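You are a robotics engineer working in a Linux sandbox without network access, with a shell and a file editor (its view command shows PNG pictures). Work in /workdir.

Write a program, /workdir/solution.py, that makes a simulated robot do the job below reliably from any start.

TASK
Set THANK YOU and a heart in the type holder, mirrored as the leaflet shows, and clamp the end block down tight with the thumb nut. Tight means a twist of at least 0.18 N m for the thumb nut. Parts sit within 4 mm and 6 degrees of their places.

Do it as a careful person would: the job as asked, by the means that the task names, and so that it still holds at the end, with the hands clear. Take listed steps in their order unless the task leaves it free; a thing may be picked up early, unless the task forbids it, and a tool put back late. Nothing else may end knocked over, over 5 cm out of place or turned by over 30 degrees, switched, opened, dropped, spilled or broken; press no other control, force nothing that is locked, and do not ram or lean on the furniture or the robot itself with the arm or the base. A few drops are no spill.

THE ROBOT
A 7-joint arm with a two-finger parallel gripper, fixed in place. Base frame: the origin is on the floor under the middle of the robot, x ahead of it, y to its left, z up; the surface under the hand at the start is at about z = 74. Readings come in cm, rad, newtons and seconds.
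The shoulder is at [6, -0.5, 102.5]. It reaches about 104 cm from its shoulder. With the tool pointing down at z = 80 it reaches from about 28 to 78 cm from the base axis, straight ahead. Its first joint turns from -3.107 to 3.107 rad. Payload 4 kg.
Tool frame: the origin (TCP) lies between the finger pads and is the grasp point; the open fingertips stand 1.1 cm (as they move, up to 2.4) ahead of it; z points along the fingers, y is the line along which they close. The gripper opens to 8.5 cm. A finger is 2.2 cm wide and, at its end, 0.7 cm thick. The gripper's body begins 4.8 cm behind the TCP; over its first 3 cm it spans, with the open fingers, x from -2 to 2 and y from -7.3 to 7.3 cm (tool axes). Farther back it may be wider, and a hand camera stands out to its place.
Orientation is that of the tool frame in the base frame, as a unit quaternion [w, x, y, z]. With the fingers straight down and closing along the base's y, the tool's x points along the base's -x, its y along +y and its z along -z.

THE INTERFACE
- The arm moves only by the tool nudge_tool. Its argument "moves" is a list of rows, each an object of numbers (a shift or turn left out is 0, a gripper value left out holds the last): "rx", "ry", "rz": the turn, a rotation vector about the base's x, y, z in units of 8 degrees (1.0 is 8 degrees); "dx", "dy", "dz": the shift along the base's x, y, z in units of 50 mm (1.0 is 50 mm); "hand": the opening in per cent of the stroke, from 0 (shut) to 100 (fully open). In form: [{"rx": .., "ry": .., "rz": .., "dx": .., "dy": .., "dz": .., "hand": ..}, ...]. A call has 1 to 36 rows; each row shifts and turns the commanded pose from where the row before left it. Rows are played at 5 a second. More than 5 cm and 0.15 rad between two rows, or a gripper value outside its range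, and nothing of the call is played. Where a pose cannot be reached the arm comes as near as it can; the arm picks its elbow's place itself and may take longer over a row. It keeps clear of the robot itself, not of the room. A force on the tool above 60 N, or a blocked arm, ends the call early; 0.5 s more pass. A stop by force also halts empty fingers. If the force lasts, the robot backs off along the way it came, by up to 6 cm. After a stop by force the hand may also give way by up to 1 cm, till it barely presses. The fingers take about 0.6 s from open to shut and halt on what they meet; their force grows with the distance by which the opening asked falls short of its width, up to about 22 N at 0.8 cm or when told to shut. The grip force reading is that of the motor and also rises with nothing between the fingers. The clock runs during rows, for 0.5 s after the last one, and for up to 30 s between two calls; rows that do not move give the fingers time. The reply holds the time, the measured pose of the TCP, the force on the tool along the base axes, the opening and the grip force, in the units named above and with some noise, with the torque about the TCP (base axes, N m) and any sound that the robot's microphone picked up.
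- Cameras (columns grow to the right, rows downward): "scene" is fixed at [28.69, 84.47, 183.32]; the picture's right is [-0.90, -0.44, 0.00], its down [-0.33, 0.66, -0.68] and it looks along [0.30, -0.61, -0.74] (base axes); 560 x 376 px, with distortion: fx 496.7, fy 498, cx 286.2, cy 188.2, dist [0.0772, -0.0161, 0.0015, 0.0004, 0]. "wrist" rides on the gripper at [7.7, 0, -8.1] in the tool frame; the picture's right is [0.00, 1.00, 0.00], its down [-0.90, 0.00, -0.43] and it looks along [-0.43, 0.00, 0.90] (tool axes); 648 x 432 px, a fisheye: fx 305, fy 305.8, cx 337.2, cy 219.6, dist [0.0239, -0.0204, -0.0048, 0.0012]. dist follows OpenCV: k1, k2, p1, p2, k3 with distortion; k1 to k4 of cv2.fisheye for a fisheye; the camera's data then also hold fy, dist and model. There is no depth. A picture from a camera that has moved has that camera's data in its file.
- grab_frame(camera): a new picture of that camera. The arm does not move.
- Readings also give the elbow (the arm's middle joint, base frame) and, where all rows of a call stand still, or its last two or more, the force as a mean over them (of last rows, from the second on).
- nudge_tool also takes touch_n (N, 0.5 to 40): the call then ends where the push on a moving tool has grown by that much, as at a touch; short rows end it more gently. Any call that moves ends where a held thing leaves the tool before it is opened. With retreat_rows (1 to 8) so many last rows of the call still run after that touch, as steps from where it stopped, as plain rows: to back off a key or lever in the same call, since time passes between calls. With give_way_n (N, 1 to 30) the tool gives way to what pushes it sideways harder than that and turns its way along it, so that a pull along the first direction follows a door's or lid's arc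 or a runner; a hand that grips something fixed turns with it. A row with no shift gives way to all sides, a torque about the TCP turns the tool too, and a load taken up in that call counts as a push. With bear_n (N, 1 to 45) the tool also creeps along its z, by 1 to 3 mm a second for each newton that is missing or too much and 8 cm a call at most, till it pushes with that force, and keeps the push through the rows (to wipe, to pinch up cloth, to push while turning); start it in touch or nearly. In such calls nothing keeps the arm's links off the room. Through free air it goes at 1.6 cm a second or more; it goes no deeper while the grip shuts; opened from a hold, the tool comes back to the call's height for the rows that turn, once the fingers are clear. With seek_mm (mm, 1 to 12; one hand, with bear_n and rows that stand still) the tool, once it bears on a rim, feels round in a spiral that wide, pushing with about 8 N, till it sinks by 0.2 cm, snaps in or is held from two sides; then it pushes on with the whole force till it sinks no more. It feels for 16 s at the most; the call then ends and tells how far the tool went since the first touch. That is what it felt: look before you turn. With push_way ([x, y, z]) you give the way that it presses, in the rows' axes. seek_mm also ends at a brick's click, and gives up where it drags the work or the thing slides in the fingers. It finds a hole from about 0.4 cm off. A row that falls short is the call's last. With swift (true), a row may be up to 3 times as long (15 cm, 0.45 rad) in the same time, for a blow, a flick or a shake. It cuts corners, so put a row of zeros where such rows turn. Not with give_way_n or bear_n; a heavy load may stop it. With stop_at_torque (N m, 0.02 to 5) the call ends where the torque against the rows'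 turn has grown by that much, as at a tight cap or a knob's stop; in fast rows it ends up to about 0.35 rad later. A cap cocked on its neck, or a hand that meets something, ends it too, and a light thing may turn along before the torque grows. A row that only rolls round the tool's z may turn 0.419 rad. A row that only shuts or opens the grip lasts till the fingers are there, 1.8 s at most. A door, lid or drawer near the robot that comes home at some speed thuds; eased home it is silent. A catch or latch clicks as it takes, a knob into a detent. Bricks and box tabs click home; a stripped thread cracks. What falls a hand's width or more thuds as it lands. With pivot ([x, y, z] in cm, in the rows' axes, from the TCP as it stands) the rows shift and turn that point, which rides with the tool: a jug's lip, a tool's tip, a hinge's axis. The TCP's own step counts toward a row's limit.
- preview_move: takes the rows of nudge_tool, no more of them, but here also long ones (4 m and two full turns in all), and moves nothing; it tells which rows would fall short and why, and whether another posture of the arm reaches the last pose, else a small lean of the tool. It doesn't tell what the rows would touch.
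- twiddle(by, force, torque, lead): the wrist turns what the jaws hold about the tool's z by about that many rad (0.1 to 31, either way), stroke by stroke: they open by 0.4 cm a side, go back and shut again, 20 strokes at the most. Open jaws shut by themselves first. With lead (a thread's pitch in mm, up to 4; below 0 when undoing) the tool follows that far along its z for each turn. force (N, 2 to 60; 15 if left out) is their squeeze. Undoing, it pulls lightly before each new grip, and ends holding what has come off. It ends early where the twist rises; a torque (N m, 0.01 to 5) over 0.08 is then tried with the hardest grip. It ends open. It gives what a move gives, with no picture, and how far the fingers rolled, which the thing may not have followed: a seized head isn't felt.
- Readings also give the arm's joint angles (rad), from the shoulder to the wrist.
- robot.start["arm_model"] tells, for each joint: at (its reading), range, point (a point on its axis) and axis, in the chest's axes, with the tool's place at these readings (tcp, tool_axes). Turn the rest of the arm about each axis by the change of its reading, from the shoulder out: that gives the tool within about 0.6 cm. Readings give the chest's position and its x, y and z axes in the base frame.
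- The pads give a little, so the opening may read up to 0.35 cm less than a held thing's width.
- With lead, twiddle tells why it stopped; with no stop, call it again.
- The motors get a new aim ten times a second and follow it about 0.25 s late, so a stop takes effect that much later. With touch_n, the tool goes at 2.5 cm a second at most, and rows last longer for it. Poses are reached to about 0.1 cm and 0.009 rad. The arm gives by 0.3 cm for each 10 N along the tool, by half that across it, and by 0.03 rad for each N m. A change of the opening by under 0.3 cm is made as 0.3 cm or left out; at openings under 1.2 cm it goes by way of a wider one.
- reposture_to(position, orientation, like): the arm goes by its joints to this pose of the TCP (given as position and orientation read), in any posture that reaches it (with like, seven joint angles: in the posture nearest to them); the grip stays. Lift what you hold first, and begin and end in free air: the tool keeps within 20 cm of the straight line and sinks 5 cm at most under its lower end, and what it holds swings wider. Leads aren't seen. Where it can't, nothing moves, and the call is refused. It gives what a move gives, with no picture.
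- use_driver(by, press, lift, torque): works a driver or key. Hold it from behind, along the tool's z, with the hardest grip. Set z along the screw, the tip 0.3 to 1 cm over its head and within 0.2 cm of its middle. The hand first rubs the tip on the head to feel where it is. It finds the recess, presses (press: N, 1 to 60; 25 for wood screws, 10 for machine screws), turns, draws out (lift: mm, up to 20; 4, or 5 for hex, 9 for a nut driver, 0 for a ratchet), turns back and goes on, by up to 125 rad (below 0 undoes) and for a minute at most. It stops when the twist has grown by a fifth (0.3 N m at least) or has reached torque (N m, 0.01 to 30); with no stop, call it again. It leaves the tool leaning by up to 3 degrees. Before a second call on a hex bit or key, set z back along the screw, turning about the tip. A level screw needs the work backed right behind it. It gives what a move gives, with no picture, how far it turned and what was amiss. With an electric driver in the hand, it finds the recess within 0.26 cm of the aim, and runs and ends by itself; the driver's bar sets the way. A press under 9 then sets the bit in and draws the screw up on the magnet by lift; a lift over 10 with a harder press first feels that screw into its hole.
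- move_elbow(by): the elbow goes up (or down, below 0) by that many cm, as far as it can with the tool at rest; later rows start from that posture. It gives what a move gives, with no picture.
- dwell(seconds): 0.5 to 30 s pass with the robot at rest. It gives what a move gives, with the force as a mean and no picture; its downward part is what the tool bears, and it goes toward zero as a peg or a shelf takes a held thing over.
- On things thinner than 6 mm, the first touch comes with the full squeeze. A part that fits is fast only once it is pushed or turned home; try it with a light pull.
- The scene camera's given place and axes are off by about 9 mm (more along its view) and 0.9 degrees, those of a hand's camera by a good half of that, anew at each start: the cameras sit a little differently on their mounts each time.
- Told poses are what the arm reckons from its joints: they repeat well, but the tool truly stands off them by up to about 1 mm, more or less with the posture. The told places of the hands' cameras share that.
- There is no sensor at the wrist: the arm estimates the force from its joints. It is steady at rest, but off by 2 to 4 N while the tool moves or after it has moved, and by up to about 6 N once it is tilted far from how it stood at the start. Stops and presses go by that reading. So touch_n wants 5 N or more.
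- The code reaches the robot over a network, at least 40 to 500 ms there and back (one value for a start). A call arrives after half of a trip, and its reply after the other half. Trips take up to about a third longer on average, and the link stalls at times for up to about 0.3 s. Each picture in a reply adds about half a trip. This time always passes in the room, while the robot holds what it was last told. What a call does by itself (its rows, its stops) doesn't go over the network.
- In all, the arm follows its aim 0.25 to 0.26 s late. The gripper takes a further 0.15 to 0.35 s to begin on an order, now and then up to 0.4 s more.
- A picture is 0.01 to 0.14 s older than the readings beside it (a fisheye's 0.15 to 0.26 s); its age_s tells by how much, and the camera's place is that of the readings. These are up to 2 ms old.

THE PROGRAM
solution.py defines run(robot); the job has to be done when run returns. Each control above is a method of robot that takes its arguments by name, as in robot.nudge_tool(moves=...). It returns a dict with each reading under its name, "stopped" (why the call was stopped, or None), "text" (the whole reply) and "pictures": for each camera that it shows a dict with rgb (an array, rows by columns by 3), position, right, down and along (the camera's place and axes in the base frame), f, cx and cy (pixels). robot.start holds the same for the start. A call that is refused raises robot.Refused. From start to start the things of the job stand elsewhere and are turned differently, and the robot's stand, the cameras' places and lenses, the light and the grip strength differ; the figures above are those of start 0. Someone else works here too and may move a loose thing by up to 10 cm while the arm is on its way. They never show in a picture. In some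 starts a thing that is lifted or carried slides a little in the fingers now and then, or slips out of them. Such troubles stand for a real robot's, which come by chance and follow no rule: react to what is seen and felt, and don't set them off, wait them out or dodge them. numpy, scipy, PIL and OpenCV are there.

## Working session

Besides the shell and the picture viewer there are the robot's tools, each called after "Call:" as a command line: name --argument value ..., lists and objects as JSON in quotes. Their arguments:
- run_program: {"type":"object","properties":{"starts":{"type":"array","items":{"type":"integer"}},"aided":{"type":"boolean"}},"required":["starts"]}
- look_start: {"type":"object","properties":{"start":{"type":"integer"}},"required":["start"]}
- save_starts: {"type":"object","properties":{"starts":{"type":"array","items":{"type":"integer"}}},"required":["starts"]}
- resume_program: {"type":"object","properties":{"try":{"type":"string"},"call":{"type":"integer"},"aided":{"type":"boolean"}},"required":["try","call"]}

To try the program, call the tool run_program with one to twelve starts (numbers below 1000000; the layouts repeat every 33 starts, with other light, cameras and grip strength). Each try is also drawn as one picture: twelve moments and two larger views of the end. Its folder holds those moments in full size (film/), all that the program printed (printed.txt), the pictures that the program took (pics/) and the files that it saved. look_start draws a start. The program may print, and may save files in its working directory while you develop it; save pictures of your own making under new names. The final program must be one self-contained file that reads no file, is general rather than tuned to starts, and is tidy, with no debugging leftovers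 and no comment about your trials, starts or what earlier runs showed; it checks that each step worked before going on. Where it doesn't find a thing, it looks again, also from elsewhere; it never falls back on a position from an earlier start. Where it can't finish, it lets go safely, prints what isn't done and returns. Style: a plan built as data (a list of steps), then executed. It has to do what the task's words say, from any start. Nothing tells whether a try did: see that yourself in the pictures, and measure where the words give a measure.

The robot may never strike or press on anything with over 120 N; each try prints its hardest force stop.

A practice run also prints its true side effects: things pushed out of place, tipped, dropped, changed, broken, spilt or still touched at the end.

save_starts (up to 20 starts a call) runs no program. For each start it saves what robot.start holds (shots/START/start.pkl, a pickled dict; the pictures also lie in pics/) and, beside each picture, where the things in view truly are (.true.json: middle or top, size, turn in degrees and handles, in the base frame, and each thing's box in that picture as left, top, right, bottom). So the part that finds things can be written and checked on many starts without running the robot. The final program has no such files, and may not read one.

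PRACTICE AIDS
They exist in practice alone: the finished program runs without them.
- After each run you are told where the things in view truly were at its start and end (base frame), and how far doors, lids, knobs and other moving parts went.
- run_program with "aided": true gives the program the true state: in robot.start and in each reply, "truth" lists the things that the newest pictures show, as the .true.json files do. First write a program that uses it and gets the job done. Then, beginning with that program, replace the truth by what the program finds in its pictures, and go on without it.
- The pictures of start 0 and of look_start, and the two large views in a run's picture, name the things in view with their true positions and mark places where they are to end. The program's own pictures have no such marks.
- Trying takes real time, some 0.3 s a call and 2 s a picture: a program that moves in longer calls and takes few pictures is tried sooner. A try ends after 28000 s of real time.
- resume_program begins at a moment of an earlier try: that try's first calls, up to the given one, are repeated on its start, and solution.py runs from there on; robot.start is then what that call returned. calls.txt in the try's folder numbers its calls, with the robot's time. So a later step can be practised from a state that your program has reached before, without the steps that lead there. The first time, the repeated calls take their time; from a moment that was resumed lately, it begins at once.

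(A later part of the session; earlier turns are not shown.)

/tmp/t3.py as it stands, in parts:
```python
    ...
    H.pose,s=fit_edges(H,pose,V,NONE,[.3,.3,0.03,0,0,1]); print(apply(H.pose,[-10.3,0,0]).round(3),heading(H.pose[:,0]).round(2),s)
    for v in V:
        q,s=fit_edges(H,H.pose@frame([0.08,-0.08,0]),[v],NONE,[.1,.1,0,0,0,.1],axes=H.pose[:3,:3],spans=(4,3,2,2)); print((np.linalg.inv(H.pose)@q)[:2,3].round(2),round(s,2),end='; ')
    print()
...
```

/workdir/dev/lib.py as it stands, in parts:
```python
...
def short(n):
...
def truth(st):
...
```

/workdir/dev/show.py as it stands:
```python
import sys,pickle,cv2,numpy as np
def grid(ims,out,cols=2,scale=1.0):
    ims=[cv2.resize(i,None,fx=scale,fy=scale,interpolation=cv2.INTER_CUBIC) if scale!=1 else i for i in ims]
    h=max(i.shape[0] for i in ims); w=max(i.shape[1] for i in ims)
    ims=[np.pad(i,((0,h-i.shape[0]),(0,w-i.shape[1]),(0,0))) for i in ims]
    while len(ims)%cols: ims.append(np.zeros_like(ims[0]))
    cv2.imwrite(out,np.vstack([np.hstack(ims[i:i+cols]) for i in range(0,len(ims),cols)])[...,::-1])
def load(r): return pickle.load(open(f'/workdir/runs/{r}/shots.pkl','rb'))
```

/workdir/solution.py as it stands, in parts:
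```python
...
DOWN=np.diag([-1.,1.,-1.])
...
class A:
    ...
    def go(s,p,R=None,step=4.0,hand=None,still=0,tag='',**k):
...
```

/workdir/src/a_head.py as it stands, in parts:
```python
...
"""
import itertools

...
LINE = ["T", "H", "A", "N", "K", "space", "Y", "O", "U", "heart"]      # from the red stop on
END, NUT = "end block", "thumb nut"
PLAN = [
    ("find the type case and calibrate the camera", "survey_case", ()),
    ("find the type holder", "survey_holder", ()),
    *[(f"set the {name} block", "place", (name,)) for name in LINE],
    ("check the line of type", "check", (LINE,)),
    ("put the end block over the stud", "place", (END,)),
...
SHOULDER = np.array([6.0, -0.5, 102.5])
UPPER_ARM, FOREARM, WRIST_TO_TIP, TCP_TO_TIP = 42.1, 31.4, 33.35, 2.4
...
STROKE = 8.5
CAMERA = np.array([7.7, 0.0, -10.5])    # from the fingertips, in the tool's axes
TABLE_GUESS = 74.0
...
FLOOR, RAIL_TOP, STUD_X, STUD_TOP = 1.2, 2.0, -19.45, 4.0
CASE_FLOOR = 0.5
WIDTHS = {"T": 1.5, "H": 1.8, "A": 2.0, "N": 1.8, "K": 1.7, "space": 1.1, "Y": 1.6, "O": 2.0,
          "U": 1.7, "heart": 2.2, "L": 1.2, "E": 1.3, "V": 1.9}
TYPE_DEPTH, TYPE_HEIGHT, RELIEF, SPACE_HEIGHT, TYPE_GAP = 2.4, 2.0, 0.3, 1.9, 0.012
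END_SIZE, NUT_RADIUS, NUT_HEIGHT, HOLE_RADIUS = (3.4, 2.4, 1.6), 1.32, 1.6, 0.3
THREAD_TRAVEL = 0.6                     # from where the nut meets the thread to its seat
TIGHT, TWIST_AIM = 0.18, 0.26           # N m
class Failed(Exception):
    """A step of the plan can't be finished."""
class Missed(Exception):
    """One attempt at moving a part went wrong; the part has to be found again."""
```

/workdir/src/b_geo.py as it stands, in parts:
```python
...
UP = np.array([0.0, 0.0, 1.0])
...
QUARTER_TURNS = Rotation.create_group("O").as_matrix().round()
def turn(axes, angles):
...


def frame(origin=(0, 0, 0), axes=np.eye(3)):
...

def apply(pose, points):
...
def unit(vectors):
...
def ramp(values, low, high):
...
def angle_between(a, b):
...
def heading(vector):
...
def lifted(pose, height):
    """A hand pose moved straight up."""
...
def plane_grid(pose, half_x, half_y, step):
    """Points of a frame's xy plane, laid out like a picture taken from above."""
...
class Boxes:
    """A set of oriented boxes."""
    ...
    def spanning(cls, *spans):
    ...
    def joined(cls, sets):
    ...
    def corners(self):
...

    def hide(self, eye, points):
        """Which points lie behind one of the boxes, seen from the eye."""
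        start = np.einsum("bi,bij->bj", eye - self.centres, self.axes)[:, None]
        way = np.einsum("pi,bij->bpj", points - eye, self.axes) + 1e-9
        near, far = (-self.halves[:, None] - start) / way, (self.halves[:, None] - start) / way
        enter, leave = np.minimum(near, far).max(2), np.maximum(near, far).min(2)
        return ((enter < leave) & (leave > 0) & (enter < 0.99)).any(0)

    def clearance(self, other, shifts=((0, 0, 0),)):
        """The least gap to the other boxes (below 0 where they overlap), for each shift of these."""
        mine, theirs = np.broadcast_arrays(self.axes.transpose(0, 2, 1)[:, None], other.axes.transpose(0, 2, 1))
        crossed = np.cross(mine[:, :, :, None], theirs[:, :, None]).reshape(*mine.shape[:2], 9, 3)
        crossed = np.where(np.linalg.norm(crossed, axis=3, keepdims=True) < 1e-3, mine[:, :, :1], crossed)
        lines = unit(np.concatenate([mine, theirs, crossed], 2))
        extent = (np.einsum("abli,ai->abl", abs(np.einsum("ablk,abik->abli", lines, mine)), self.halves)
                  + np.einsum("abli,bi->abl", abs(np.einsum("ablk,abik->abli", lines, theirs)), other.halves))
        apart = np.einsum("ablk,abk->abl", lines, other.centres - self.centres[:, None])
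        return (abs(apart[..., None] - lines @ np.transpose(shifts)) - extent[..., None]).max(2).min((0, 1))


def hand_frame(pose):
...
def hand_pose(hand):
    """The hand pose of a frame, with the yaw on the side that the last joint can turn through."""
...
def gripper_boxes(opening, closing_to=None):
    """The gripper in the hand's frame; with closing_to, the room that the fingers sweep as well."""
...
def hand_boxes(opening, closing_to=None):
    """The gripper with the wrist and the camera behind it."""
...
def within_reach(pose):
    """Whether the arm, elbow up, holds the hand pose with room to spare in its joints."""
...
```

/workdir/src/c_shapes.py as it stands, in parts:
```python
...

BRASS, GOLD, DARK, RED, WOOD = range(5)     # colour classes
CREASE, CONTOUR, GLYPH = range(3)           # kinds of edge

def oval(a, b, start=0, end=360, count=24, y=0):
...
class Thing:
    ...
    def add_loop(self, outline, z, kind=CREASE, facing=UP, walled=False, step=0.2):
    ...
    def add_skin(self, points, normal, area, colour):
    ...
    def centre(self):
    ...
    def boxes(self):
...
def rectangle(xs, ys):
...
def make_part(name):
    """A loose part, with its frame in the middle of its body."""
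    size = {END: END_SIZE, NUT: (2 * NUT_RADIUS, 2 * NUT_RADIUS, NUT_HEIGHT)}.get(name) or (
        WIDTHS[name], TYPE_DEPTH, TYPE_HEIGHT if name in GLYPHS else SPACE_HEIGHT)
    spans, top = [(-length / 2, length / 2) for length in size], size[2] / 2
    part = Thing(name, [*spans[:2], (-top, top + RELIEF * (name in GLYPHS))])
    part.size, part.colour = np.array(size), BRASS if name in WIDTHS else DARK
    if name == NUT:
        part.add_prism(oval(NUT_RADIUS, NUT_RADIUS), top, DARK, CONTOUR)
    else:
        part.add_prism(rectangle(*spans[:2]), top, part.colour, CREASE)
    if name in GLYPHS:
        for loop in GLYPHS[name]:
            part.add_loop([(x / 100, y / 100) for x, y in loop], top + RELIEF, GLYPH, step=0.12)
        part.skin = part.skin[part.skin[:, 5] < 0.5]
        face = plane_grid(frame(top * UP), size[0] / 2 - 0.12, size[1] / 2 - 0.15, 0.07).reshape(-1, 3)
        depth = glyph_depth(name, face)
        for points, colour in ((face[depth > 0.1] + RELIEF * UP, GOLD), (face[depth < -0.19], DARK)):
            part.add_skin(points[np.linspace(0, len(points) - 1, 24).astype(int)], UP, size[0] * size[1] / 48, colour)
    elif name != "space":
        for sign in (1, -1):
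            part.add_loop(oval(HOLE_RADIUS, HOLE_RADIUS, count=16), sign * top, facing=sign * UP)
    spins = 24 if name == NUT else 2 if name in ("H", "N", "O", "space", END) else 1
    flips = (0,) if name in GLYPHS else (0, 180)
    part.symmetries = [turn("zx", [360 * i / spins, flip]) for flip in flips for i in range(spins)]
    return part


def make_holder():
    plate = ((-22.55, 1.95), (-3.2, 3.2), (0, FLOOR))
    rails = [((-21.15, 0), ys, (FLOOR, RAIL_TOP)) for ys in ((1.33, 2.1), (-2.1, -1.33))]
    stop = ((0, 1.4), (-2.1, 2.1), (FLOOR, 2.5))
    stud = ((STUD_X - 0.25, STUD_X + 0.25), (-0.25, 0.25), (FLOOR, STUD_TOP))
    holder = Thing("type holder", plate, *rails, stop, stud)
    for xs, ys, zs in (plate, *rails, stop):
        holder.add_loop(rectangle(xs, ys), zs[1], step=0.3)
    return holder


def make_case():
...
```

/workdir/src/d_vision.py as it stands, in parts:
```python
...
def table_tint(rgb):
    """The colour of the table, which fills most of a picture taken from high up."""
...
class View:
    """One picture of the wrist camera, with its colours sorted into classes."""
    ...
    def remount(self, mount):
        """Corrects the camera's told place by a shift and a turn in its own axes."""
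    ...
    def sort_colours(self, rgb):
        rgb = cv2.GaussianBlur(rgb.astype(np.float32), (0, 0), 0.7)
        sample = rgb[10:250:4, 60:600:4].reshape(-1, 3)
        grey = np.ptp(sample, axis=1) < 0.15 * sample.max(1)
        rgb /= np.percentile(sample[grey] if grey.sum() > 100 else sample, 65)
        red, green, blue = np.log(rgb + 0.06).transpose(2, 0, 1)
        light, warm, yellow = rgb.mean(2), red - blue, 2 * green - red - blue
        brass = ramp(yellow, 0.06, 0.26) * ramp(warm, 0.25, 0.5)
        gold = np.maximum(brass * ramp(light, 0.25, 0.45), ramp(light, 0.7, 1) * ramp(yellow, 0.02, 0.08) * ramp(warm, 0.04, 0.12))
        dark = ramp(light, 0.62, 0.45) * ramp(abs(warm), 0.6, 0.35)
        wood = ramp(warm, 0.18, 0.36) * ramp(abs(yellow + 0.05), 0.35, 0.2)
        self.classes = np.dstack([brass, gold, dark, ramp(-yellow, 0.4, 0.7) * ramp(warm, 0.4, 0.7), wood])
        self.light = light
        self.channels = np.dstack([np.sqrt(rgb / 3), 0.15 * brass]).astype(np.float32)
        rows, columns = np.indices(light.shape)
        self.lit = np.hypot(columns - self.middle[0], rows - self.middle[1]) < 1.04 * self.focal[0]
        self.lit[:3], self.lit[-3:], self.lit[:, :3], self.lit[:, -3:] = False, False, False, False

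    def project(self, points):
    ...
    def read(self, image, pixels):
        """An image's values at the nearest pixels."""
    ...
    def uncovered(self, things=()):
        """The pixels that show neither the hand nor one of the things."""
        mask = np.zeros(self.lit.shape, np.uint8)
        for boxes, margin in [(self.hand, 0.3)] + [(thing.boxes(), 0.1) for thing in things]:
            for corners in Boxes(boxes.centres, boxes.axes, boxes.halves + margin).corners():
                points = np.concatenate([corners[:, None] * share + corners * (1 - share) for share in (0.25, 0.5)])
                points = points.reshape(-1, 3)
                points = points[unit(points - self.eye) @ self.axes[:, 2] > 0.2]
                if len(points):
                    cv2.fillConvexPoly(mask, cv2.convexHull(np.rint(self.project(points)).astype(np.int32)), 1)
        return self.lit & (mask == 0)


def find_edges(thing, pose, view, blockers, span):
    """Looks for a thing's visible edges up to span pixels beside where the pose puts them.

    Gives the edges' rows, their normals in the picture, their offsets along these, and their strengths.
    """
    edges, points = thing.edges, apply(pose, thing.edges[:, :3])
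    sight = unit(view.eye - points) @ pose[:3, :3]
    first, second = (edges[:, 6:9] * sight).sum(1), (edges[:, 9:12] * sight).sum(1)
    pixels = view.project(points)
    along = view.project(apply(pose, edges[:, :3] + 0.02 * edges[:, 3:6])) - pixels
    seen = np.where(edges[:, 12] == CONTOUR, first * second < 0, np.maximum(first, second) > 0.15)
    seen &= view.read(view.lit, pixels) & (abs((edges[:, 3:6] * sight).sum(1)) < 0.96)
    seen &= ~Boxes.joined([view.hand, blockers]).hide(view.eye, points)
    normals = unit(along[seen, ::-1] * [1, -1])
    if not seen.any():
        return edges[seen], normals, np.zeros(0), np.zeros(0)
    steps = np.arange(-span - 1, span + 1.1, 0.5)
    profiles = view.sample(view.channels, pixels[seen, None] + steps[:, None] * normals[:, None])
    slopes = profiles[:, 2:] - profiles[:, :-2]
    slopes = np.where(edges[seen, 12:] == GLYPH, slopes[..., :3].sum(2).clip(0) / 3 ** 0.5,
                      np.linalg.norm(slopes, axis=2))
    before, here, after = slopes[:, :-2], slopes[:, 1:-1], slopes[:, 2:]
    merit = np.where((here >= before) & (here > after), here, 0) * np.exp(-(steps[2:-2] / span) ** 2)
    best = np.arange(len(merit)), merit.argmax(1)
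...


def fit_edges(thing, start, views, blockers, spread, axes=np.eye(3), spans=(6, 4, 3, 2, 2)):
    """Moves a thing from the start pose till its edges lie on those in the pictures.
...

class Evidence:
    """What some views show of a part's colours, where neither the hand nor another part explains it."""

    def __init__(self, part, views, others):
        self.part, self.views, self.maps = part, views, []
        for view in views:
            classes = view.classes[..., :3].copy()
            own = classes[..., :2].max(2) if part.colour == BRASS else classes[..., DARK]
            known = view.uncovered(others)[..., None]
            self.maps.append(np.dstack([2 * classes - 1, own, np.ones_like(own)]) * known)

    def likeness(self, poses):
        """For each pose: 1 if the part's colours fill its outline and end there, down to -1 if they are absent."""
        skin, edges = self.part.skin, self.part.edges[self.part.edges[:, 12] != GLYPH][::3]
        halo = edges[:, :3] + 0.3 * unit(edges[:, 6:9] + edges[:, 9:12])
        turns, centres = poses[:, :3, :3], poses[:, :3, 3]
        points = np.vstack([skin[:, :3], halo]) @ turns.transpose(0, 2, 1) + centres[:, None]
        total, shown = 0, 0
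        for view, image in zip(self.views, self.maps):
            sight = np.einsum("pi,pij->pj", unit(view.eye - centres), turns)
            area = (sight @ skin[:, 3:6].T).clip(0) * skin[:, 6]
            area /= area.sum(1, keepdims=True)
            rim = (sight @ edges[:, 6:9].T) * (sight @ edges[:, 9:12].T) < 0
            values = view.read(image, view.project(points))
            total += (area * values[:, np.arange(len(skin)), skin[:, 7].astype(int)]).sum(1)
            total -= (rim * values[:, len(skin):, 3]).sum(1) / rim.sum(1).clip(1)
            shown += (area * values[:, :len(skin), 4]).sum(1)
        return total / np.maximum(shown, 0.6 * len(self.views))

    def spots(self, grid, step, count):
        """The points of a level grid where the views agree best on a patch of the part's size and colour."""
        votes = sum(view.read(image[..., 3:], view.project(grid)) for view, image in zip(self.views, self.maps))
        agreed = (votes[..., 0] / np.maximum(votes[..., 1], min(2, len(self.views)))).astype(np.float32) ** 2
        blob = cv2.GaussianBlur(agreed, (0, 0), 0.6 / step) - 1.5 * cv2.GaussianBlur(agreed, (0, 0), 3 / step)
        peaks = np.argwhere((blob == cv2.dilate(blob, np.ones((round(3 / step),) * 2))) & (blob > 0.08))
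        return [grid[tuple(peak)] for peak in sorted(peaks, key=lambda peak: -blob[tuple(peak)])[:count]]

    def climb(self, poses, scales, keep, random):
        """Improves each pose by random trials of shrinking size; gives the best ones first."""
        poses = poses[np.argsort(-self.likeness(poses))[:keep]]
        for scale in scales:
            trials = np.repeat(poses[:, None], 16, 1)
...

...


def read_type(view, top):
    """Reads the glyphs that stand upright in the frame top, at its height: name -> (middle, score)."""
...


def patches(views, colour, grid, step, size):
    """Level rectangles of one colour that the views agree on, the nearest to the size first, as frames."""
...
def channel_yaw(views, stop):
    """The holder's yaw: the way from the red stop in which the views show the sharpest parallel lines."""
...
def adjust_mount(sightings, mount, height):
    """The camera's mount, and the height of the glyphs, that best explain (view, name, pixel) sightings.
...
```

View /tmp/b.png

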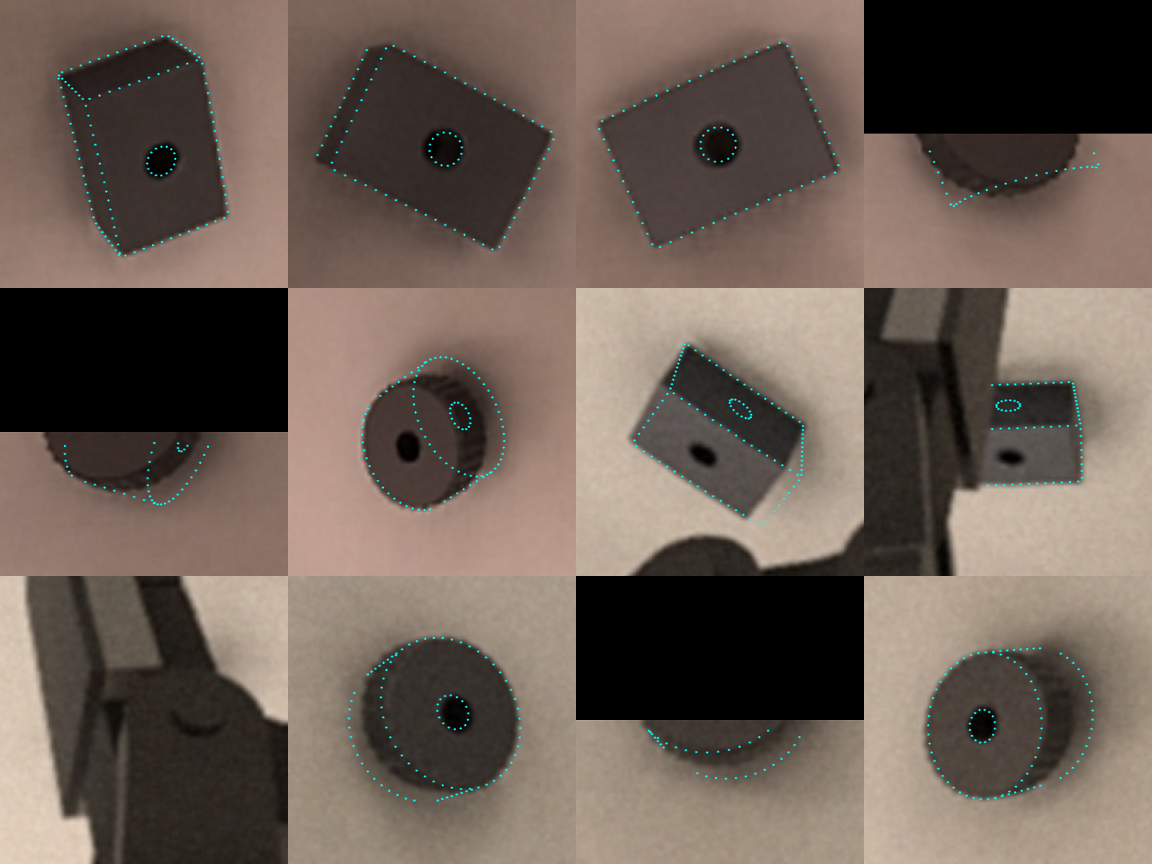

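```bash
cd /workdir; python - <<'EOF'
s=open('src/a_head.py').read()
s=s.replace("END_SIZE, NUT_RADIUS, NUT_HEIGHT, HOLE_RADIUS = (3.4, 2.4, 1.6), 1.32, 1.6, 0.3","END_SIZE, NUT_RADIUS, NUT_HEIGHT = (3.4, 2.4, 1.6), 1.31, 1.6\nHOLE_RADIUS = {END: 0.35, NUT: 0.3}")
open('src/a_head.py','w').write(s)

s=open('src/b_geo.py').read()
old=s[s.index('    def hide('):s.index('    def clearance(')]
s=s.replace(old,'''    def grown(self, margin):
        return Boxes(self.centres, self.axes, self.halves + margin)

    def first_hit(self, starts, ends):
        """For lines from the starts to the ends: the share of the way at which they meet a box, else 1."""
        start = np.einsum("bpi,bij->bpj", np.atleast_2d(starts) - self.centres[:, None], self.axes)
        way = np.einsum("pi,bij->bpj", ends - starts, self.axes) + 1e-9
        near, far = (-self.halves[:, None] - start) / way, (self.halves[:, None] - start) / way
        enter, leave = np.minimum(near, far).max(2), np.maximum(near, far).min(2)
        return np.where((enter < leave) & (leave > 0), enter, 1).min(0, initial=1)

    def heights(self, points):
        """How high the boxes reach over some points."""
        feet = points.reshape(-1, 3) * [1, 1, 0]
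        return 200 * (1 - self.first_hit(feet + 200 * UP, feet)).reshape(points.shape[:-1])

''')
open('src/b_geo.py','w').write(s)

s=open('src/c_shapes.py').read()
s=s.replace("BRASS, GOLD, DARK, RED, WOOD = range(5)     # colour classes\nCREASE, CONTOUR, GLYPH = range(3)           # kinds of edge","BRASS, GOLD, DARK, BLACK, RED, WOOD = range(6)      # colour classes\nCREASE, CONTOUR, GLYPH = range(3)                   # kinds of edge")
s=s.replace('''            part.add_loop(oval(HOLE_RADIUS, HOLE_RADIUS, count=16), sign * top, facing=sign * UP)
''','''            part.add_loop(oval(HOLE_RADIUS[name], HOLE_RADIUS[name], count=16), sign * top, facing=sign * UP)
            part.add_skin([(x, y, sign * top) for x, y in oval(0.13, 0.13, count=5)], sign * UP, 0.3, BLACK)
''')
s=s.replace('''    for xs, ys, zs in (plate, *rails, stop):
        holder.add_loop(rectangle(xs, ys), zs[1], step=0.3)
''','''    for (xs, ys, zs), bevel in zip((plate, *rails, stop), (0.1, 0.02, 0.02, 0.03)):
        holder.add_loop(rectangle(np.add(xs, (bevel, -bevel)), np.add(ys, (bevel, -bevel))), zs[1], step=0.3)
''')
open('src/c_shapes.py','w').write(s)

s=open('src/d_vision.py').read()
old=s[s.index('        gold = np.max'):s.index('        self.light = light')]
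s=s.replace(old,'''        glare = ramp(light, 0.7, 1) * ramp(yellow, 0.02, 0.08) * ramp(warm, 0.04, 0.12)
        shade = light / cv2.blur(cv2.morphologyEx(light, cv2.MORPH_CLOSE, np.ones((81, 81))), (41, 41)).clip(0.75, 1.1)
        self.classes = np.dstack([brass,
                                  np.maximum(brass * ramp(light, 0.25, 0.45), glare),
                                  ramp(shade, 0.72, 0.48) * ramp(abs(warm), 0.6, 0.35),
                                  ramp(shade, 0.24, 0.12),
                                  ramp(-yellow, 0.4, 0.7) * ramp(warm, 0.4, 0.7),
                                  ramp(warm, 0.18, 0.36) * ramp(abs(yellow + 0.05), 0.35, 0.2)])
''')
s=s.replace("for corners in Boxes(boxes.centres, boxes.axes, boxes.halves + margin).corners():","for corners in boxes.grown(margin).corners():")
s=s.replace("seen &= ~Boxes.joined([view.hand, blockers]).hide(view.eye, points)","seen &= Boxes.joined([view.hand, blockers.grown(-0.1)]).first_hit(view.eye, points) > 0.99")
old=s[s.index('class Evidence'):s.index('def read_type')]
s=s.replace(old,'''class Evidence:
    """What some views show of a part's colours, where neither the hand nor another part explains it."""

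    def __init__(self, part, views, others, scene):
        self.part, self.views, self.scene, self.maps = part, views, scene, []
        self.random = np.random.default_rng(len(views))
        for view in views:
            own = view.classes[..., :DARK].max(2) if part.colour == BRASS else view.classes[..., DARK]
            layers = np.dstack([2 * view.classes[..., :RED] - 1, own, np.ones_like(own)])
            self.maps.append(layers * view.uncovered(others)[..., None])

    def likeness(self, poses):
        """For each pose: 1 if the part's colours fill its outline and end there, down to -1 if they are absent."""
        skin, edges = self.part.skin, self.part.edges[self.part.edges[:, 12] != GLYPH][::3]
        halo = edges[:, :3] + 0.3 * unit(edges[:, 6:9] + edges[:, 9:12])
        turns, centres = poses[:, :3, :3], poses[:, :3, 3]
        points = np.vstack([skin[:, :3], halo]) @ turns.transpose(0, 2, 1) + centres[:, None]
        total, shown = 0, 0
        for view, image in zip(self.views, self.maps):
            sight = np.einsum("pi,pij->pj", unit(view.eye - centres), turns)
            area = (sight @ skin[:, 3:6].T).clip(0) * skin[:, 6]
            area /= area.sum(1, keepdims=True)
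            rim = (sight @ edges[:, 6:9].T) * (sight @ edges[:, 9:12].T) < 0
            values = view.read(image, view.project(points))
            total += (area * values[:, np.arange(len(skin)), skin[:, 7].astype(int)]).sum(1)
            total -= (rim * values[:, len(skin):, -2]).sum(1) / rim.sum(1).clip(1)
            shown += (area * values[:, :len(skin), -1]).sum(1)
        return total / np.maximum(shown, 0.6 * len(self.views))

    def spots(self, grid, step, count):
        """The points of a level grid where the views agree best on a patch of the part's size and colour."""
        votes = sum(view.read(image[..., -2:], view.project(grid)) for view, image in zip(self.views, self.maps))
        agreed = (votes[..., 0] / np.maximum(votes[..., 1], min(2, len(self.views)))).astype(np.float32) ** 2
        blob = cv2.GaussianBlur(agreed, (0, 0), 0.6 / step) - 1.5 * cv2.GaussianBlur(agreed, (0, 0), 3 / step)
        peaks = np.argwhere((blob == cv2.dilate(blob, np.ones((round(3 / step),) * 2))) & (blob > 0.05))
        return [grid[tuple(peak)] for peak in sorted(peaks, key=lambda peak: -blob[tuple(peak)])[:count]]

    def climb(self, poses, scales, keep, settle, level):
        """Improves the best poses by random trials of shrinking size; gives the best ones first."""
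        poses = settle(poses, level)
        poses = poses[np.argsort(-self.likeness(poses))[:keep]]
        for scale in scales:
            trials = np.repeat(poses[:, None], 16, 1)
            spins = self.random.normal(0, 0.6 * scale, (len(poses) * 15, 3)) * (UP if level else 1)
            trials[:, 1:, :3, :3] = Rotation.from_rotvec(spins).as_matrix().reshape(-1, 15, 3, 3) @ poses[:, None, :3, :3]
            trials[:, 1:, :3, 3] += self.random.normal(0, scale, (len(poses), 15, 3))
            trials = settle(trials.reshape(-1, 4, 4), level)
            poses = trials[self.likeness(trials).reshape(-1, 16).argmax(1) + 16 * np.arange(len(poses))]
        return poses[np.argsort(-self.likeness(poses))]

    def best_pose(self, spot):
        """The part's pose near a spot, flat on any of its faces or leaning, and a score up to 2 for it."""
        ground = self.scene.grown([-0.15, -0.15, 0]).heights(plane_grid(frame(spot), 6, 6, 0.1))

        def settle(poses, level):
            points = self.part.edges[::3, :3] @ poses[:, :3, :3].transpose(0, 2, 1) + poses[:, None, :3, 3]
            column, row = np.rint(60 + (points - spot)[..., :2] * [10, -10]).astype(int).clip(0, 120).transpose(2, 0, 1)
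            rise = (ground[row, column] - points[..., 2]).max(1)
            poses[:, 2, 3] += rise if level else (rise - 0.1).clip(0)
            return poses

        def scatter(attitudes):
            poses = np.tile(np.eye(4), (len(attitudes), 1, 1))
            poses[:, :3, :3] = turn("z", self.random.uniform(0, 360, (len(poses), 1))) @ attitudes
            poses[:, :3, 3] = spot + self.random.normal(0, 0.6, (len(poses), 3))
            return poses

        def refit(pose, spread, bonus):
            pose, support = fit_edges(self.part, pose, self.views, self.scene, spread, spans=(5, 3, 2, 2))
            return self.likeness(pose[None])[0] + support + bonus, pose

        results = []
        for face in turn("xy", [(0, 0), (90, 0), (-90, 0), (0, 90), (0, -90), (180, 0)]):
            best = self.climb(scatter(np.tile(face, (400, 1, 1))), (0.3, 0.2, 0.12), 6, settle, True)[0]
            for spin in (0, 90, 180, 270):
                start = frame(best[:3, 3], turn("z", spin) @ best[:3, :3])
                start = self.climb(start[None], (0.15, 0.1, 0.06), 1, settle, True)[0]
                results.append(refit(start, [0.3, 0.3, 0, 0, 0, 10], 0.08))
        poses = self.climb(scatter(Rotation.random(1500, self.random).as_matrix()), (0.3, 0.3, 0.2, 0.2, 0.12), 24,
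                           settle, False)
        poses = np.array([pose @ frame(axes=quarter) for pose in poses[:3] for quarter in QUARTER_TURNS])
        for pose in self.climb(poses, (0.15, 0.1, 0.1, 0.06, 0.06), 24, settle, False)[:8]:
            results.append(refit(pose, [0.3, 0.3, 0.3, 10, 10, 10], 0))
        return max(results, key=lambda result: result[0])


''')
open('src/d_vision.py','w').write(s)
s=open('/tmp/t3.py').read()
s=s[:s.index("    for v in V:\n        q,s=")]+'''    scene=Boxes.joined([H.boxes(),Boxes.spanning(((-100,200),(-200,200),(60,74)))])
    for n in (END,NUT):
        p=make_part(n); t0=time.time(); E=Evidence(p,[V[0],V[1],V[4],V[7],V[8]],[],scene); sp=E.spots(plane_grid(frame([68,15,74.8]),30,45,0.3),0.3,4)
        for s in sp[:3]:
            sc,pose=E.best_pose(s); print(n,s.round(1),pose[:3,3].round(2),pose[2,:3].round(2),round(heading(pose[:,0])),round(sc,2),T[n]['centre'],T[n]['yaw'],round(time.time()-t0,1))
'''
open('/tmp/t3.py','w').write(s)
EOF
python /tmp/t3.py; python - <<'EOF'
import pickle,numpy as np
P=[]
for st in range(40):
    s=pickle.load(open(f'/workdir/shots/{st}/start.pkl','rb')); P.append([*s['chest position'],*s['position']])
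print(np.min(P,0),np.max(P,0)); print([k for k in s]); 
EOF
grep -rl preview runs/*/solution.py; grep -h -i -A6 preview runs/00[345]*/printed.txt | head -20 | cut -c1-250
```

```text
1 [68.07  6.32 76.3 ] [68.  17.2]
270.0 0.32113194465637207
[68.066 17.248 73.985] -89.93 0.8169698902912412
end block [76.4 26.7 74.8] [76.41 26.71 74.8 ] [0. 0. 1.] 112 1.74 [76.4, 26.7, 74.8] 111.0 1.5
end block [73.7 37.5 74.8] [73.91 37.9  75.7 ] [1. 0. 0.] -37 0.72 [76.4, 26.7, 74.8] 111.0 2.7
end block [92.9 11.1 74.8] [91.86  9.47 75.92] [ 0.58 -0.8  -0.16] 143 0.89 [76.4, 26.7, 74.8] 111.0 4.0
thumb nut [76.4 26.7 74.8] [75.98 27.51 75.31] [0. 1. 0.] 23 0.98 [73.7, 37.9, 74.8] 2.0 1.8
thumb nut [73.7 37.5 74.8] [73.76 37.92 74.8 ] [0. 0. 1.] -55 1.33 [73.7, 37.9, 74.8] 2.0 3.5
thumb nut [92.9 11.1 74.8] [92.65 12.   75.31] [ 0. -1.  0.] 144 0.79 [73.7, 37.9, 74.8] 2.0 5.2
1 [62.97 11.42 76.3 ] [63.0, 22.2, 76.0]
270.1 0.3062424659729004
[62.978 22.174 73.98 ] -90.0 0.8036854892840951
end block [71.6 39.  74.8] [71.56 39.16 74.8 ] [0. 0. 1.] 92 0.73 [51.6, 23.4, 74.8] -40.0 1.3
end block [87.2 15.  74.8] [86.45 15.24 76.1 ] [ 0.6  -0.76  0.24] 150 0.59 [51.6, 23.4, 74.8] -40.0 2.6
end block [52.7 23.7 74.8] [51.67 23.32 74.8 ] [0. 0. 1.] 140 1.35 [51.6, 23.4, 74.8] -40.0 3.9
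thumb nut [71.6 39.  74.8] [71.55 39.04 74.71] [ 0.07 -0.04 -1.  ] -119 1.37 [71.6, 39.2, 74.8] -57.0 1.7
thumb nut [87.2 15.  74.8] [86.23 15.28 76.37] [-0.31 -0.94 -0.12] -28 0.56 [71.6, 39.2, 74.8] -57.0 3.4
thumb nut [52.7 23.7 74.8] [52.74 23.3  75.31] [ 0. -1.  0.] 55 0.8 [71.6, 39.2, 74.8] -57.0 5.1
[-2.0000e-02 -2.0000e-02  1.0246e+02  3.0510e+01 -3.4900e+01  9.8060e+01] [3.0000e-02 3.0000e-02 1.0251e+02 5.4010e+01 3.8120e+01 1.0895e+02]
['stopped', 'text', 'time', 'position', 'orientation', 'wrist_force', 'wrist_torque', 'width', 'grip_force', 'joint angles', 'elbow', 'chest position', 'chest axes', 'pictures', 'arm_model']
runs/004_start7/solution.py
```

```bash
cd /workdir; grep -n -B1 -A3 preview runs/004_start7/solution.py | cut -c1-200; grep -n -i -E "short|posture|reach" runs/004_start7/printed.txt | head -6 | cut -c1-400
```

```text
48-        a.hand(h); a.pic()
49:    print(robot.preview_move(moves=a.rows([80,50,76],DOWN))['text'])
35:would fall short: row 11, 12, 13, 14, 15, 16, 17 (row 11: joint 4 at its end (1 is at the shoulder); short by 1.6 cm and 0.0 rad; no clear posture reaches the last pose from here)
```

```bash
cd /workdir; cat > src/e_arm.py <<'EOF'
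# ----------------------------------------------------------------------------------------- arm

class Arm:
    """Moves the hand through hand poses, and keeps the pose that it was last told."""

    def __init__(self, robot):
        self.robot, self.reading = robot, robot.start
        self.pose = hand_pose(self.frame)
        self.gripped = None     # the width of what it holds

    @property
    def frame(self):
        axes = Rotation.from_quat(np.roll(self.reading["orientation"], -1)).as_matrix()
        return frame(self.reading["position"] + TCP_TO_TIP * axes[:, 2], axes)

    @property
    def opening(self):
        return self.reading["width"]

    def rows(self, path, step, spin):
        """Rows of at most step cm and spin degrees through the hand poses of a path."""
        poses = [self.pose]
        for pose in path:
            change = pose - poses[-1]
            count = max(1, int(np.ceil(max(np.linalg.norm(change[:3]) / step, abs(change[3:]).sum() / spin))))
            poses.extend(np.linspace(poses[-1], pose, count + 1)[1:])
        tools = [hand_frame(pose) @ frame(-TCP_TO_TIP * UP) for pose in poses]
        rows = []
        for before, after in zip(tools, tools[1:]):
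            turned = Rotation.from_matrix(after[:3, :3] @ before[:3, :3].T).as_rotvec(degrees=True)
            values = np.r_[(after - before)[:3, 3] / 5, turned / 8]
            rows.append(dict(zip(("dx", "dy", "dz", "rx", "ry", "rz"), values.tolist())))
        return rows

    def play(self, rows, **options):
        """Plays rows till one is stopped; says whether all were played. Notices a lost part."""
        for first in range(0, len(rows), 36):
            self.reading = self.robot.nudge_tool(moves=rows[first:first + 36], **options)
            if self.reading["stopped"]:
                self.pose = hand_pose(self.frame)
                break
        if self.gripped and self.opening < self.gripped - 0.4:
            self.gripped = None
            raise Missed("it left the fingers")
        return not self.reading["stopped"]

    def feel(self, path, step, spin=8.0, rest=0, **options):
        """Follows a path that may end early, as at a touch; says whether it went all the way."""
        rows = self.rows(path, step, spin) + [{"dx": 0.0}] * rest
        self.pose = np.array(path[-1], float)
        return self.play(rows, **options)

    def move(self, path, step=3.5, **options):
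        if not self.feel(path, step, **options):
            raise Missed(self.reading["stopped"])

    def move_exactly(self, pose, step):
        """Goes to a pose and makes up for what the arm misses it by. Gives the pose told in the end."""
        self.move([pose], step, rest=1)
        miss = self.frame[:2, 3] - pose[:2]
        if np.linalg.norm(miss) > 0.03:
            self.move([pose - np.r_[miss.clip(-0.15, 0.15), 0, 0, 0, 0]], step)
        return self.pose

    def can_follow(self, path):
        rows = self.rows(path, 25, 25)
        try:
            return "would fall short" not in self.robot.preview_move(moves=rows[:36])["text"]
        except self.robot.Refused:
            return False

    def open(self, width):
        self.gripped = None
        if abs(self.opening - width) > 0.25:
            self.play([{"hand": min(100.0, 100 * width / STROKE)}])

    def grip(self, width):
        """Shuts the fingers; says whether they met something of that width."""
        self.play([{"hand": 0.0}])
        if abs(self.opening - width) < 0.35:
            self.gripped = self.opening
        return self.gripped is not None

    def go_home(self):
        """Takes the posture that all the work starts from: elbow up, hand down, last joint mid-range."""
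        home = np.array([54, 8, TABLE_GUESS + 22, -90, 0, 0], float)
        tool = hand_frame(home) @ frame(-TCP_TO_TIP * UP)
        try:
            self.reading = self.robot.reposture_to(
                position=tool[:3, 3].tolist(), like=[0.1, 0.6, 0, 1.3, 0, 1.3, 1.57],
                orientation=np.roll(Rotation.from_matrix(tool[:3, :3]).as_quat(), 1).tolist())
            self.pose = hand_pose(self.frame)
        except self.robot.Refused:
            self.move([np.r_[self.pose[:2], home[2], self.pose[3:]], home])

    def twist(self, count):
        """The mean of some readings of the torque about the vertical, which scatter a lot."""
        torques = [self.reading["wrist_torque"][2]]
        while len(torques) < count:
            self.play([{"dx": 0.0}])
            torques.append(self.reading["wrist_torque"][2])
        return np.mean(torques)


EOF
cat > src/f_plan.py <<'EOF'
# -------------------------------------------------------------------------------- grasp planning

TILTS = np.arange(-30, 61, 7.5)
OFFSETS = np.array([(along, 0, deep) for along in np.arange(-1.0, 1.01, 0.1) for deep in np.arange(-0.5, 1.11, 0.1)])
FINGER_PLAY = 1.2       # how much wider than a part the fingers open


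@dataclass
class Transfer:
    """One way to move a part: how it sits in the hand, and the pose it is to be put down in."""
    hold: np.ndarray
    width: float
    target: np.ndarray
    into_holder: bool


def grip_lines(part):
    """The directions that the fingers can close along, each with the part's width there and a cost."""
    axes = part.pose[:3, :3]
    if part.name != NUT:
        lines = [(sign * axes[:, i], 2 * part.solid.halves[0, i], 3.0 * (i == 2)) for i in range(3) for sign in (1, -1)]
    elif abs(axes[2, 2]) > 0.99:
        lines = [(axes @ (x, y, 0), 2 * NUT_RADIUS, 0) for x, y in oval(1, 1, count=12)]
    else:
        lines = [(sign * unit(np.cross(axes[:, 2], UP)), 2 * NUT_RADIUS, 0) for sign in (1, -1)]
    return [line for line in lines if abs(line[0][2]) < 0.75]


def pad_cover(part, hand):
    """For each offset of the fingertips from the part's middle: the share of the part between the pads."""
    shares = np.linspace(-0.9, 0.9, 7)
    points = np.array(list(itertools.product(shares, repeat=3))) * part.size / 2
    if part.name == NUT:
        points = np.linspace(-0.5, 0.5, 25)[:, None] * NUT_HEIGHT * UP
    x, _, z = (points @ part.pose[:3, :3].T @ hand[:3, :3]).T
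    return (ramp(abs(x - OFFSETS[:, :1]), 1.2, 0.9) * ramp(z - OFFSETS[:, 2:], 0.15, -0.15)).mean(1)


def resting(part, axes, spot):
    """The part's pose with these axes, standing on a spot."""
    return frame(spot - UP * part.solid.at(frame(axes=axes)).corners()[..., 2].min(), axes)


def ways_to_put(part, hold, goal, spot):
    """(cost, part's pose, into the holder) for a part that sits so in the hand.

    It can go straight to its goal, or onto a free spot of the table, as upright as may be, for a new grip.
    """
    for symmetry in part.symmetries:
        target = goal @ frame(axes=symmetry)
        hand = target[:3, :3] @ hold[:3, :3].T
        if abs(hand[2, 1]) < 0.05 and hand[2, 2] < -0.7:
            yield 0.6 * (1 + hand[:, 0] @ goal[:3, 0]), target, True
    outward = unit((spot - SHOULDER) * [1, 1, 0])
    for up in np.vstack([np.eye(3), -np.eye(3)]):
        x, y, z = hold[:3, :3] @ up
        flips = 1 - (up[2] if part.name in GLYPHS else abs(up[2]))
        if abs(y) > 0.05 or (part.name == NUT and flips) or not TILTS[0] - 4 < heading((-z, x)) < TILTS[-1] + 4:
            continue
        for turned in range(60, 301, 30):
            axes = turn("ZY", [heading(outward) - turned, heading((-z, x))]) @ DOWN @ hold[:3, :3]
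            yield 6 + 6 * flips + 2 * max(0, axes[:, 2] @ outward), resting(part, axes, spot), False


def transfers(part, goal, spot, scene, overhang):
    """Yields the ways to move a part toward its goal, the best first."""
    def fit_fingers(hands, width):
        sweep = hand_boxes(width + FINGER_PLAY, width - 0.3)
        room = np.min([sweep.at(hand).clearance(scene, OFFSETS @ hand[:3, :3].T) for hand in hands], axis=0)
        cover = pad_cover(part, hands[0])
        costs = 3 * (1 - cover) + 0.5 * abs(OFFSETS[:, 0]) + 20 * (0.3 - cover).clip(0) + 40 * (0.15 - room).clip(0)
        return costs.min(), frame(OFFSETS[costs.argmin()])

    queue, order = [], itertools.count()
    for line, width, line_cost in grip_lines(part):
        for tilt in TILTS:
            angles = heading(line) - 90, np.degrees(np.arcsin(line[2])), tilt
            pick = hand_frame(np.r_[part.boxes().centres[0], angles])
            if not within_reach(hand_pose(pick)):
                continue
            hold = np.linalg.inv(pick) @ part.pose
            pick_cost = line_cost + 0.03 * (abs(tilt) + abs(angles[1])) + overhang(pick)
            for cost, target, into_holder in ways_to_put(part, hold, goal, spot):
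                poses = hand_pose(pick), hand_pose(target @ np.linalg.inv(hold))
                if within_reach(poses[1]):
                    cost += pick_cost + 0.03 * abs(poses[1][5]) + 0.004 * abs(poses[1][3] - poses[0][3])
                    heapq.heappush(queue, (cost, next(order), False, Transfer(hold, width, target, into_holder)))
    while queue and queue[0][0] < 40:
        cost, _, fitted, transfer = heapq.heappop(queue)
        if fitted:
            yield transfer
            continue
        hands = [pose @ np.linalg.inv(transfer.hold) for pose in (part.pose, transfer.target)]
        extra, offset = fit_fingers(hands, transfer.width)
        transfer.hold = np.linalg.inv(offset) @ transfer.hold
        heapq.heappush(queue, (cost + extra + overhang(hands[1]), next(order), True, transfer))


EOF
cat > src/g_job.py <<'EOF'
# ----------------------------------------------------------------------------------------- job

class Job:
    """What is known of the table, and the steps of the plan."""

    def __init__(self, robot):
        self.arm = Arm(robot)
        self.mount, self.tint, self.table = np.zeros(6), None, TABLE_GUESS
        self.holder, self.case = make_holder(), make_case()
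        self.parts = {name: make_part(name) for name in (*WIDTHS, END, NUT)}
        self.overview = []
        self.carried = None     # the part in the hand and how it sits there

    # What stands where.

    def others(self, part):
        return [other for other in self.parts.values() if other is not part and other.pose is not None]

    def scene(self, without=None, table_margin=0.0):
        table = Boxes.spanning(((-100, 200), (-200, 200), (0, self.table + table_margin)))
        things = [self.holder, self.case, *self.others(without)]
        return Boxes.joined([table] + [thing.boxes() for thing in things
                                       if thing.pose is not None and thing is not without])

    def goal(self, part):
        if part.name in LINE:
            before = sum(WIDTHS[name] + TYPE_GAP for name in LINE[:LINE.index(part.name)])
            x, foot = -before - TYPE_GAP - part.size[0] / 2, FLOOR
        else:
            x, foot = STUD_X, FLOOR + (END_SIZE[2] + THREAD_TRAVEL) * (part.name == NUT)
        return self.holder.pose @ frame([x, 0, foot + part.size[2] / 2])

    def in_place(self, part, tolerance=0.2):
        if part.pose is None:
            return False
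        error = np.linalg.inv(self.goal(part)) @ part.pose
        x, y, z = error[:3, 3]
        if part.name == NUT:
            return np.hypot(x, y) < 0.3 and -THREAD_TRAVEL - 0.3 < z < 0.3 and abs(error[2, 2]) > 0.99
        return (np.hypot(x, y) < tolerance and abs(z) < 0.3
                and min(angle_between(error, symmetry) for symmetry in part.symmetries) < 5)

    def overhang(self, hand):
        """How far the hand would reach past the things, to where the leaflet leans back behind them."""
        things = [thing for thing in (self.holder, self.case, *self.parts.values()) if thing.pose is not None
                  and (thing is self.holder or abs(thing.centre[1] - hand[1, 3]) < 14)]
        corners = hand_boxes(4.0).at(hand).corners()
        limit = max([60] + [thing.centre[0] for thing in things]) + 6.5 + 0.5 * (corners[..., 2] - self.table)
        return max(0, (corners[..., 0] - limit).max())

    def free_spot(self, part):
        """A clear place on the table, on the robot's side of the holder."""
        spots = apply(self.holder.pose, [(x, y, 0) for x in range(-24, 1, 3) for y in (-10, -13, -16, -19)])
        things = self.scene(part)
        things = Boxes(things.centres[1:], things.axes[1:], things.halves[1:])
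        room = part.solid.at(frame(UP)).clearance(things, spots)
        return spots[np.argmax(room.clip(0, 9) - 0.2 * abs(np.linalg.norm(spots[:, :2] - SHOULDER[:2], axis=1) - 52))]

    # Getting about and looking.

    def cruise(self, end, step=3.5):
        """Goes up, and across to over a hand pose, just high enough to clear everything on the way."""
        start, boxes, part, margin = self.arm.pose, hand_boxes(self.arm.opening), None, 1.5
        if self.carried:
            (part, hold), margin = self.carried, 0.7
            boxes = Boxes.joined([boxes, part.solid.at(hold)])
        scene, heights = self.scene(part), self.table + np.arange(0, 16, 0.2)
        height = end[2]
        for pose in np.linspace(start, end, 2 + int(max(abs(end - start)[:2].sum(), abs(end - start)[3:].sum() / 8))):
            room = boxes.at(hand_frame(pose * [1, 1, 0, 1, 1, 1])).clearance(scene, heights[:, None] * UP)
            height = max(height, heights[room < margin].max(initial=0) + 0.2)
        path = [lifted(start, max(0, height - start[2])), lifted(end, height - end[2])]
        self.arm.move(path, step, rest=1)

    def look(self):
        picture = self.arm.robot.grab_frame(camera="wrist")["pictures"]["wrist"]
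        if self.tint is None:
            self.tint = table_tint(picture["rgb"])
        return View(picture, self.mount, self.tint, gripper_boxes(self.arm.opening).at(self.arm.frame))

    def look_at(self, target, turned, tilt=0, distance=19, slant=12):
        """A view of a point, with the hand's yaw that far round from outward, or from as near to that as it gets."""
        outward = unit((target - SHOULDER) * [1, 1, 0])
        sight = CAMERA + turn("y", -slant) @ UP * distance
        for pull, lean in sorted(itertools.product(range(30), (0, 10, -10, 20, 30, 40, 50)),
                                 key=lambda option: option[0] + 0.12 * abs(option[1])):
            pose = np.r_[target - pull * outward, heading(outward) - turned, 0, tilt + lean]
            pose[:3] -= hand_frame(pose)[:3, :3] @ sight
            pose[2] = max(pose[2], self.table + 6.5)
            if within_reach(pose) and not self.overhang(hand_frame(pose)):
                self.cruise(pose)
                break
        return self.look()

    def sweep(self, again=False):
        """Views of the whole table; when asked again, from other places."""
        views = []
        self.arm.open(STROKE)
        for y in (46, 30, 14, -2, -18) if again else (40, 24, 8, -8, -24):
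            self.cruise(np.array([49, y, self.table + 19, -260, 0, 0] if again else [54, y, self.table + 22, -90, 0, 0]))
            views.append(self.look())
        return views

    def table_grid(self, height, step):
        return plane_grid(frame([64, 12, self.table + height]), 30, 50, step)

    # Finding things.

    def survey_case(self):
        self.arm.go_home()
        self.look()
        for again in (False, True):
            self.overview += self.sweep(again)
            for patch in patches(self.overview, WOOD, self.table_grid(0.7, 0.25), 0.25, (25, 13.5))[:3]:
                if self.calibrate(frame([*patch[:2, 3], self.table], patch[:3, :3])):
                    return
        raise Failed("the type case with its letters wasn't found")

    def calibrate(self, case):
        """Reads the glyphs in the case from all round, which gives the camera's mount and the table's height too."""
        face = CASE_FLOOR + TYPE_HEIGHT + RELIEF
        self.case.pose = case
        self.arm.open(STROKE)
        views = [self.look_at(apply(case, face * UP), *viewpoint) for viewpoint in (
            (70, 0, 23), (110, 25, 19), (150, 0, 16), (190, 0, 23), (230, -20, 21), (290, 0, 17), (260, 25, 23))]
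        tops = [case @ frame(face * UP, turn("z", spin)) for spin in (0, 180)]
        readings = [[read_type(view, top) for view in views] for top in tops]
        way = np.argmax([sum(score - 0.75 for found in way for _, score in found.values()) for way in readings])
        sightings = []
        for name in GLYPHS:
            seen = [(view, found[name][0]) for view, found in zip(views, readings[way]) if name in found]
            middle = np.median([place for _, place in seen] or [np.zeros(3)], axis=0)
            seen = [(view, name, view.project(place), middle) for view, place in seen
                    if np.linalg.norm(place - middle) < 2.2]
            sightings += seen if len(seen) >= 3 else []
        if len(sightings) < 35:
            self.case.pose = None
            return False
        mount, height, places, _ = adjust_mount(sightings, self.mount, self.table + face)
        top = frame((TYPE_HEIGHT / 2 + RELIEF) * UP)
        starts = {name: frame([*place, height], tops[way][:3, :3]) @ np.linalg.inv(top) for name, place in places.items()}
        for i, (view, name, _, _) in enumerate(sightings):
            pose, _ = fit_edges(self.parts[name], starts[name], [view], self.scene(), [0.3, 0.3, 0, 0, 0, 4])
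            sightings[i] = view, name, view.project((pose @ top)[:3, 3]), (pose @ top)[:3, 3]
        self.mount, height, places, misfit = adjust_mount(sightings, mount, self.table + face)
        self.table = height - face
        for view in self.overview:
            view.remount(self.mount)
        self.case.pose = frame([*case[:2, 3], self.table], tops[way][:3, :3])
        self.read_case(views)
        return misfit < 0.6

    def read_case(self, views):
        """Finds the case, and the blocks that stand in it, in views from nearby."""
        grid = plane_grid(frame(self.case.centre + 0.9 * UP), 28, 28, 0.15)
        for patch in patches(views, WOOD, grid, 0.15, (25, 13.5))[:1]:
            spin = 0 if patch[:3, 0] @ self.case.pose[:3, 0] > 0 else 180
            self.case.pose = frame([*patch[:2, 3], self.table], patch[:3, :3] @ turn("z", spin))
        top = self.case.pose @ frame((CASE_FLOOR + TYPE_HEIGHT + RELIEF) * UP)
        readings = [item for view in views for item in read_type(view, top).items()]
        blocks = [part for part in self.parts.values() if part.name in WIDTHS
                  and not (part.name in LINE and self.holder.pose is not None and self.in_place(part, 0.4))]
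        for part in blocks:
            part.pose = None
        for name, (place, _) in sorted(readings, key=lambda item: -item[1][1]):
            part = self.parts[name]
            if part in blocks and part.pose is None:
                part.pose = frame(place - (TYPE_HEIGHT / 2 + RELIEF) * UP, top[:3, :3])
                if not self.track(part, views):
                    part.pose = None
        if self.parts["space"].pose is None:
            self.spot(self.parts["space"], views, plane_grid(self.case.pose @ frame(1.5 * UP), 13, 8, 0.3))

    def survey_holder(self):
        for again in (False, True):
            if again:
                self.overview += self.sweep(again)
            for stop in patches(self.overview, RED, self.table_grid(2.3, 0.15), 0.15, (1.6, 4.4))[:3]:
                yaw = channel_yaw(self.overview, stop[:3, 3] - 0.5 * UP)
                self.holder.pose = frame([*stop[:2, 3], self.table], turn("z", yaw)) @ frame([-0.7, 0, 0])
                self.arm.open(STROKE)
                views = [self.look_at(apply(self.holder.pose, [x, 0, RAIL_TOP]), turned, distance=17)
                         for x, turned in ((0, 220), (-2, 100), (-10, 110), (-19, 120), (-19, 200))]
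                self.holder.pose, support = fit_edges(self.holder, self.holder.pose, views, self.scene(self.holder),
                                                      [0.3, 0.3, 0, 0, 0, 1])
                if support > 0.5:
                    for name in (END, NUT):
                        self.spot(self.parts[name], self.overview + views, self.table_grid(0.8, 0.3))
                    return
                self.holder.pose = None
        raise Failed("the type holder wasn't found")

    def track(self, part, views):
        """Corrects a part's pose by a little; says whether the views show it there."""
        flat = abs(part.pose[2, :3]).max() > 0.9995
        spread = [0.3, 0.3, 0, 0, 0, 5] if flat else [0.1, 0.1, 0.1, 2, 2, 2]
        scene = self.scene(part)
        pose, support = fit_edges(part, part.pose, views, scene, spread)
        likeness = Evidence(part, views, [], scene).likeness(pose[None])[0] if support else 0
        seen = support > 0.55 and support + likeness > 0.7
        if seen:
            part.pose = pose
        return seen

    def spot(self, part, views, grid):
        """Searches the views for a part, however it lies, over a grid; says whether it is there."""
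        evidence = Evidence(part, views, self.others(part), self.scene(part))
        spots = evidence.spots(grid, 0.3, 3) + evidence.spots(grid + 2.5 * UP, 0.3, 1)
        score, pose = max(map(evidence.best_pose, spots), key=lambda result: result[0], default=(0, None))
        if score > 1.05:
            part.pose = pose
        return score > 1.05

    def search(self, part, place):
        """Looks for a part from all round a place, and once more from nearer if it lies aside."""
        self.arm.open(STROKE)
        for _ in range(2):
            place = np.array([*place[:2], self.table + 1.5])
            rounds = (60, 135, 215, 295) if self.arm.pose[3] > heading(place - SHOULDER) - 180 else (295, 215, 135, 60)
            views = [self.look_at(place, turned, distance=20, slant=27) for turned in rounds]
            nearby = [other for other in self.others(part) if np.linalg.norm(other.centre - place) < 10]
            gone = [other for other in nearby if not self.track(other, views) and other.name in GLYPHS]
            if len(gone) >= max(2, 0.6 * len(nearby)) and np.linalg.norm(place - self.case.centre) < 15:
                self.read_case(views)
            if not self.spot(part, views, plane_grid(frame(place - 0.5 * UP), 14, 14, 0.3)):
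                return False
            if np.linalg.norm((part.centre - place)[:2]) < 4:
                break
            place = part.centre
        return True

    def find(self, part):
        """Looks for a part where it was last, then over the whole table."""
        if part.pose is not None and self.search(part, part.centre):
            return
        for again in (False, True):
            evidence = Evidence(part, self.sweep(again), self.others(part), self.scene(part))
            if any(self.search(part, spot) for spot in evidence.spots(self.table_grid(1.0, 0.3), 0.3, 4)):
                return
        raise Failed(f"the {part.name} wasn't found")

    # Moving parts.

    def place(self, name):
        """Brings a part to its place in the holder, by as many grips as it takes."""
        part, lost, misses = self.parts[name], self.parts[name].pose is None, 0
        for _ in range(12):
            try:
                if lost:
                    self.find(part)
                    lost = False
                if self.in_place(part):
                    return
                transfer = self.choose(part, misses)
                if self.pick(part, transfer):
                    self.put(part, transfer)
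                    lost = not (self.track(part, [self.look()]) and self.in_place(part))
            except Missed:
                self.let_go()
                lost, misses = True, misses + 1
                if misses % 3 == 0:
                    self.arm.go_home()
        raise Failed(f"the {name} wouldn't go to its place")

    def choose(self, part, misses):
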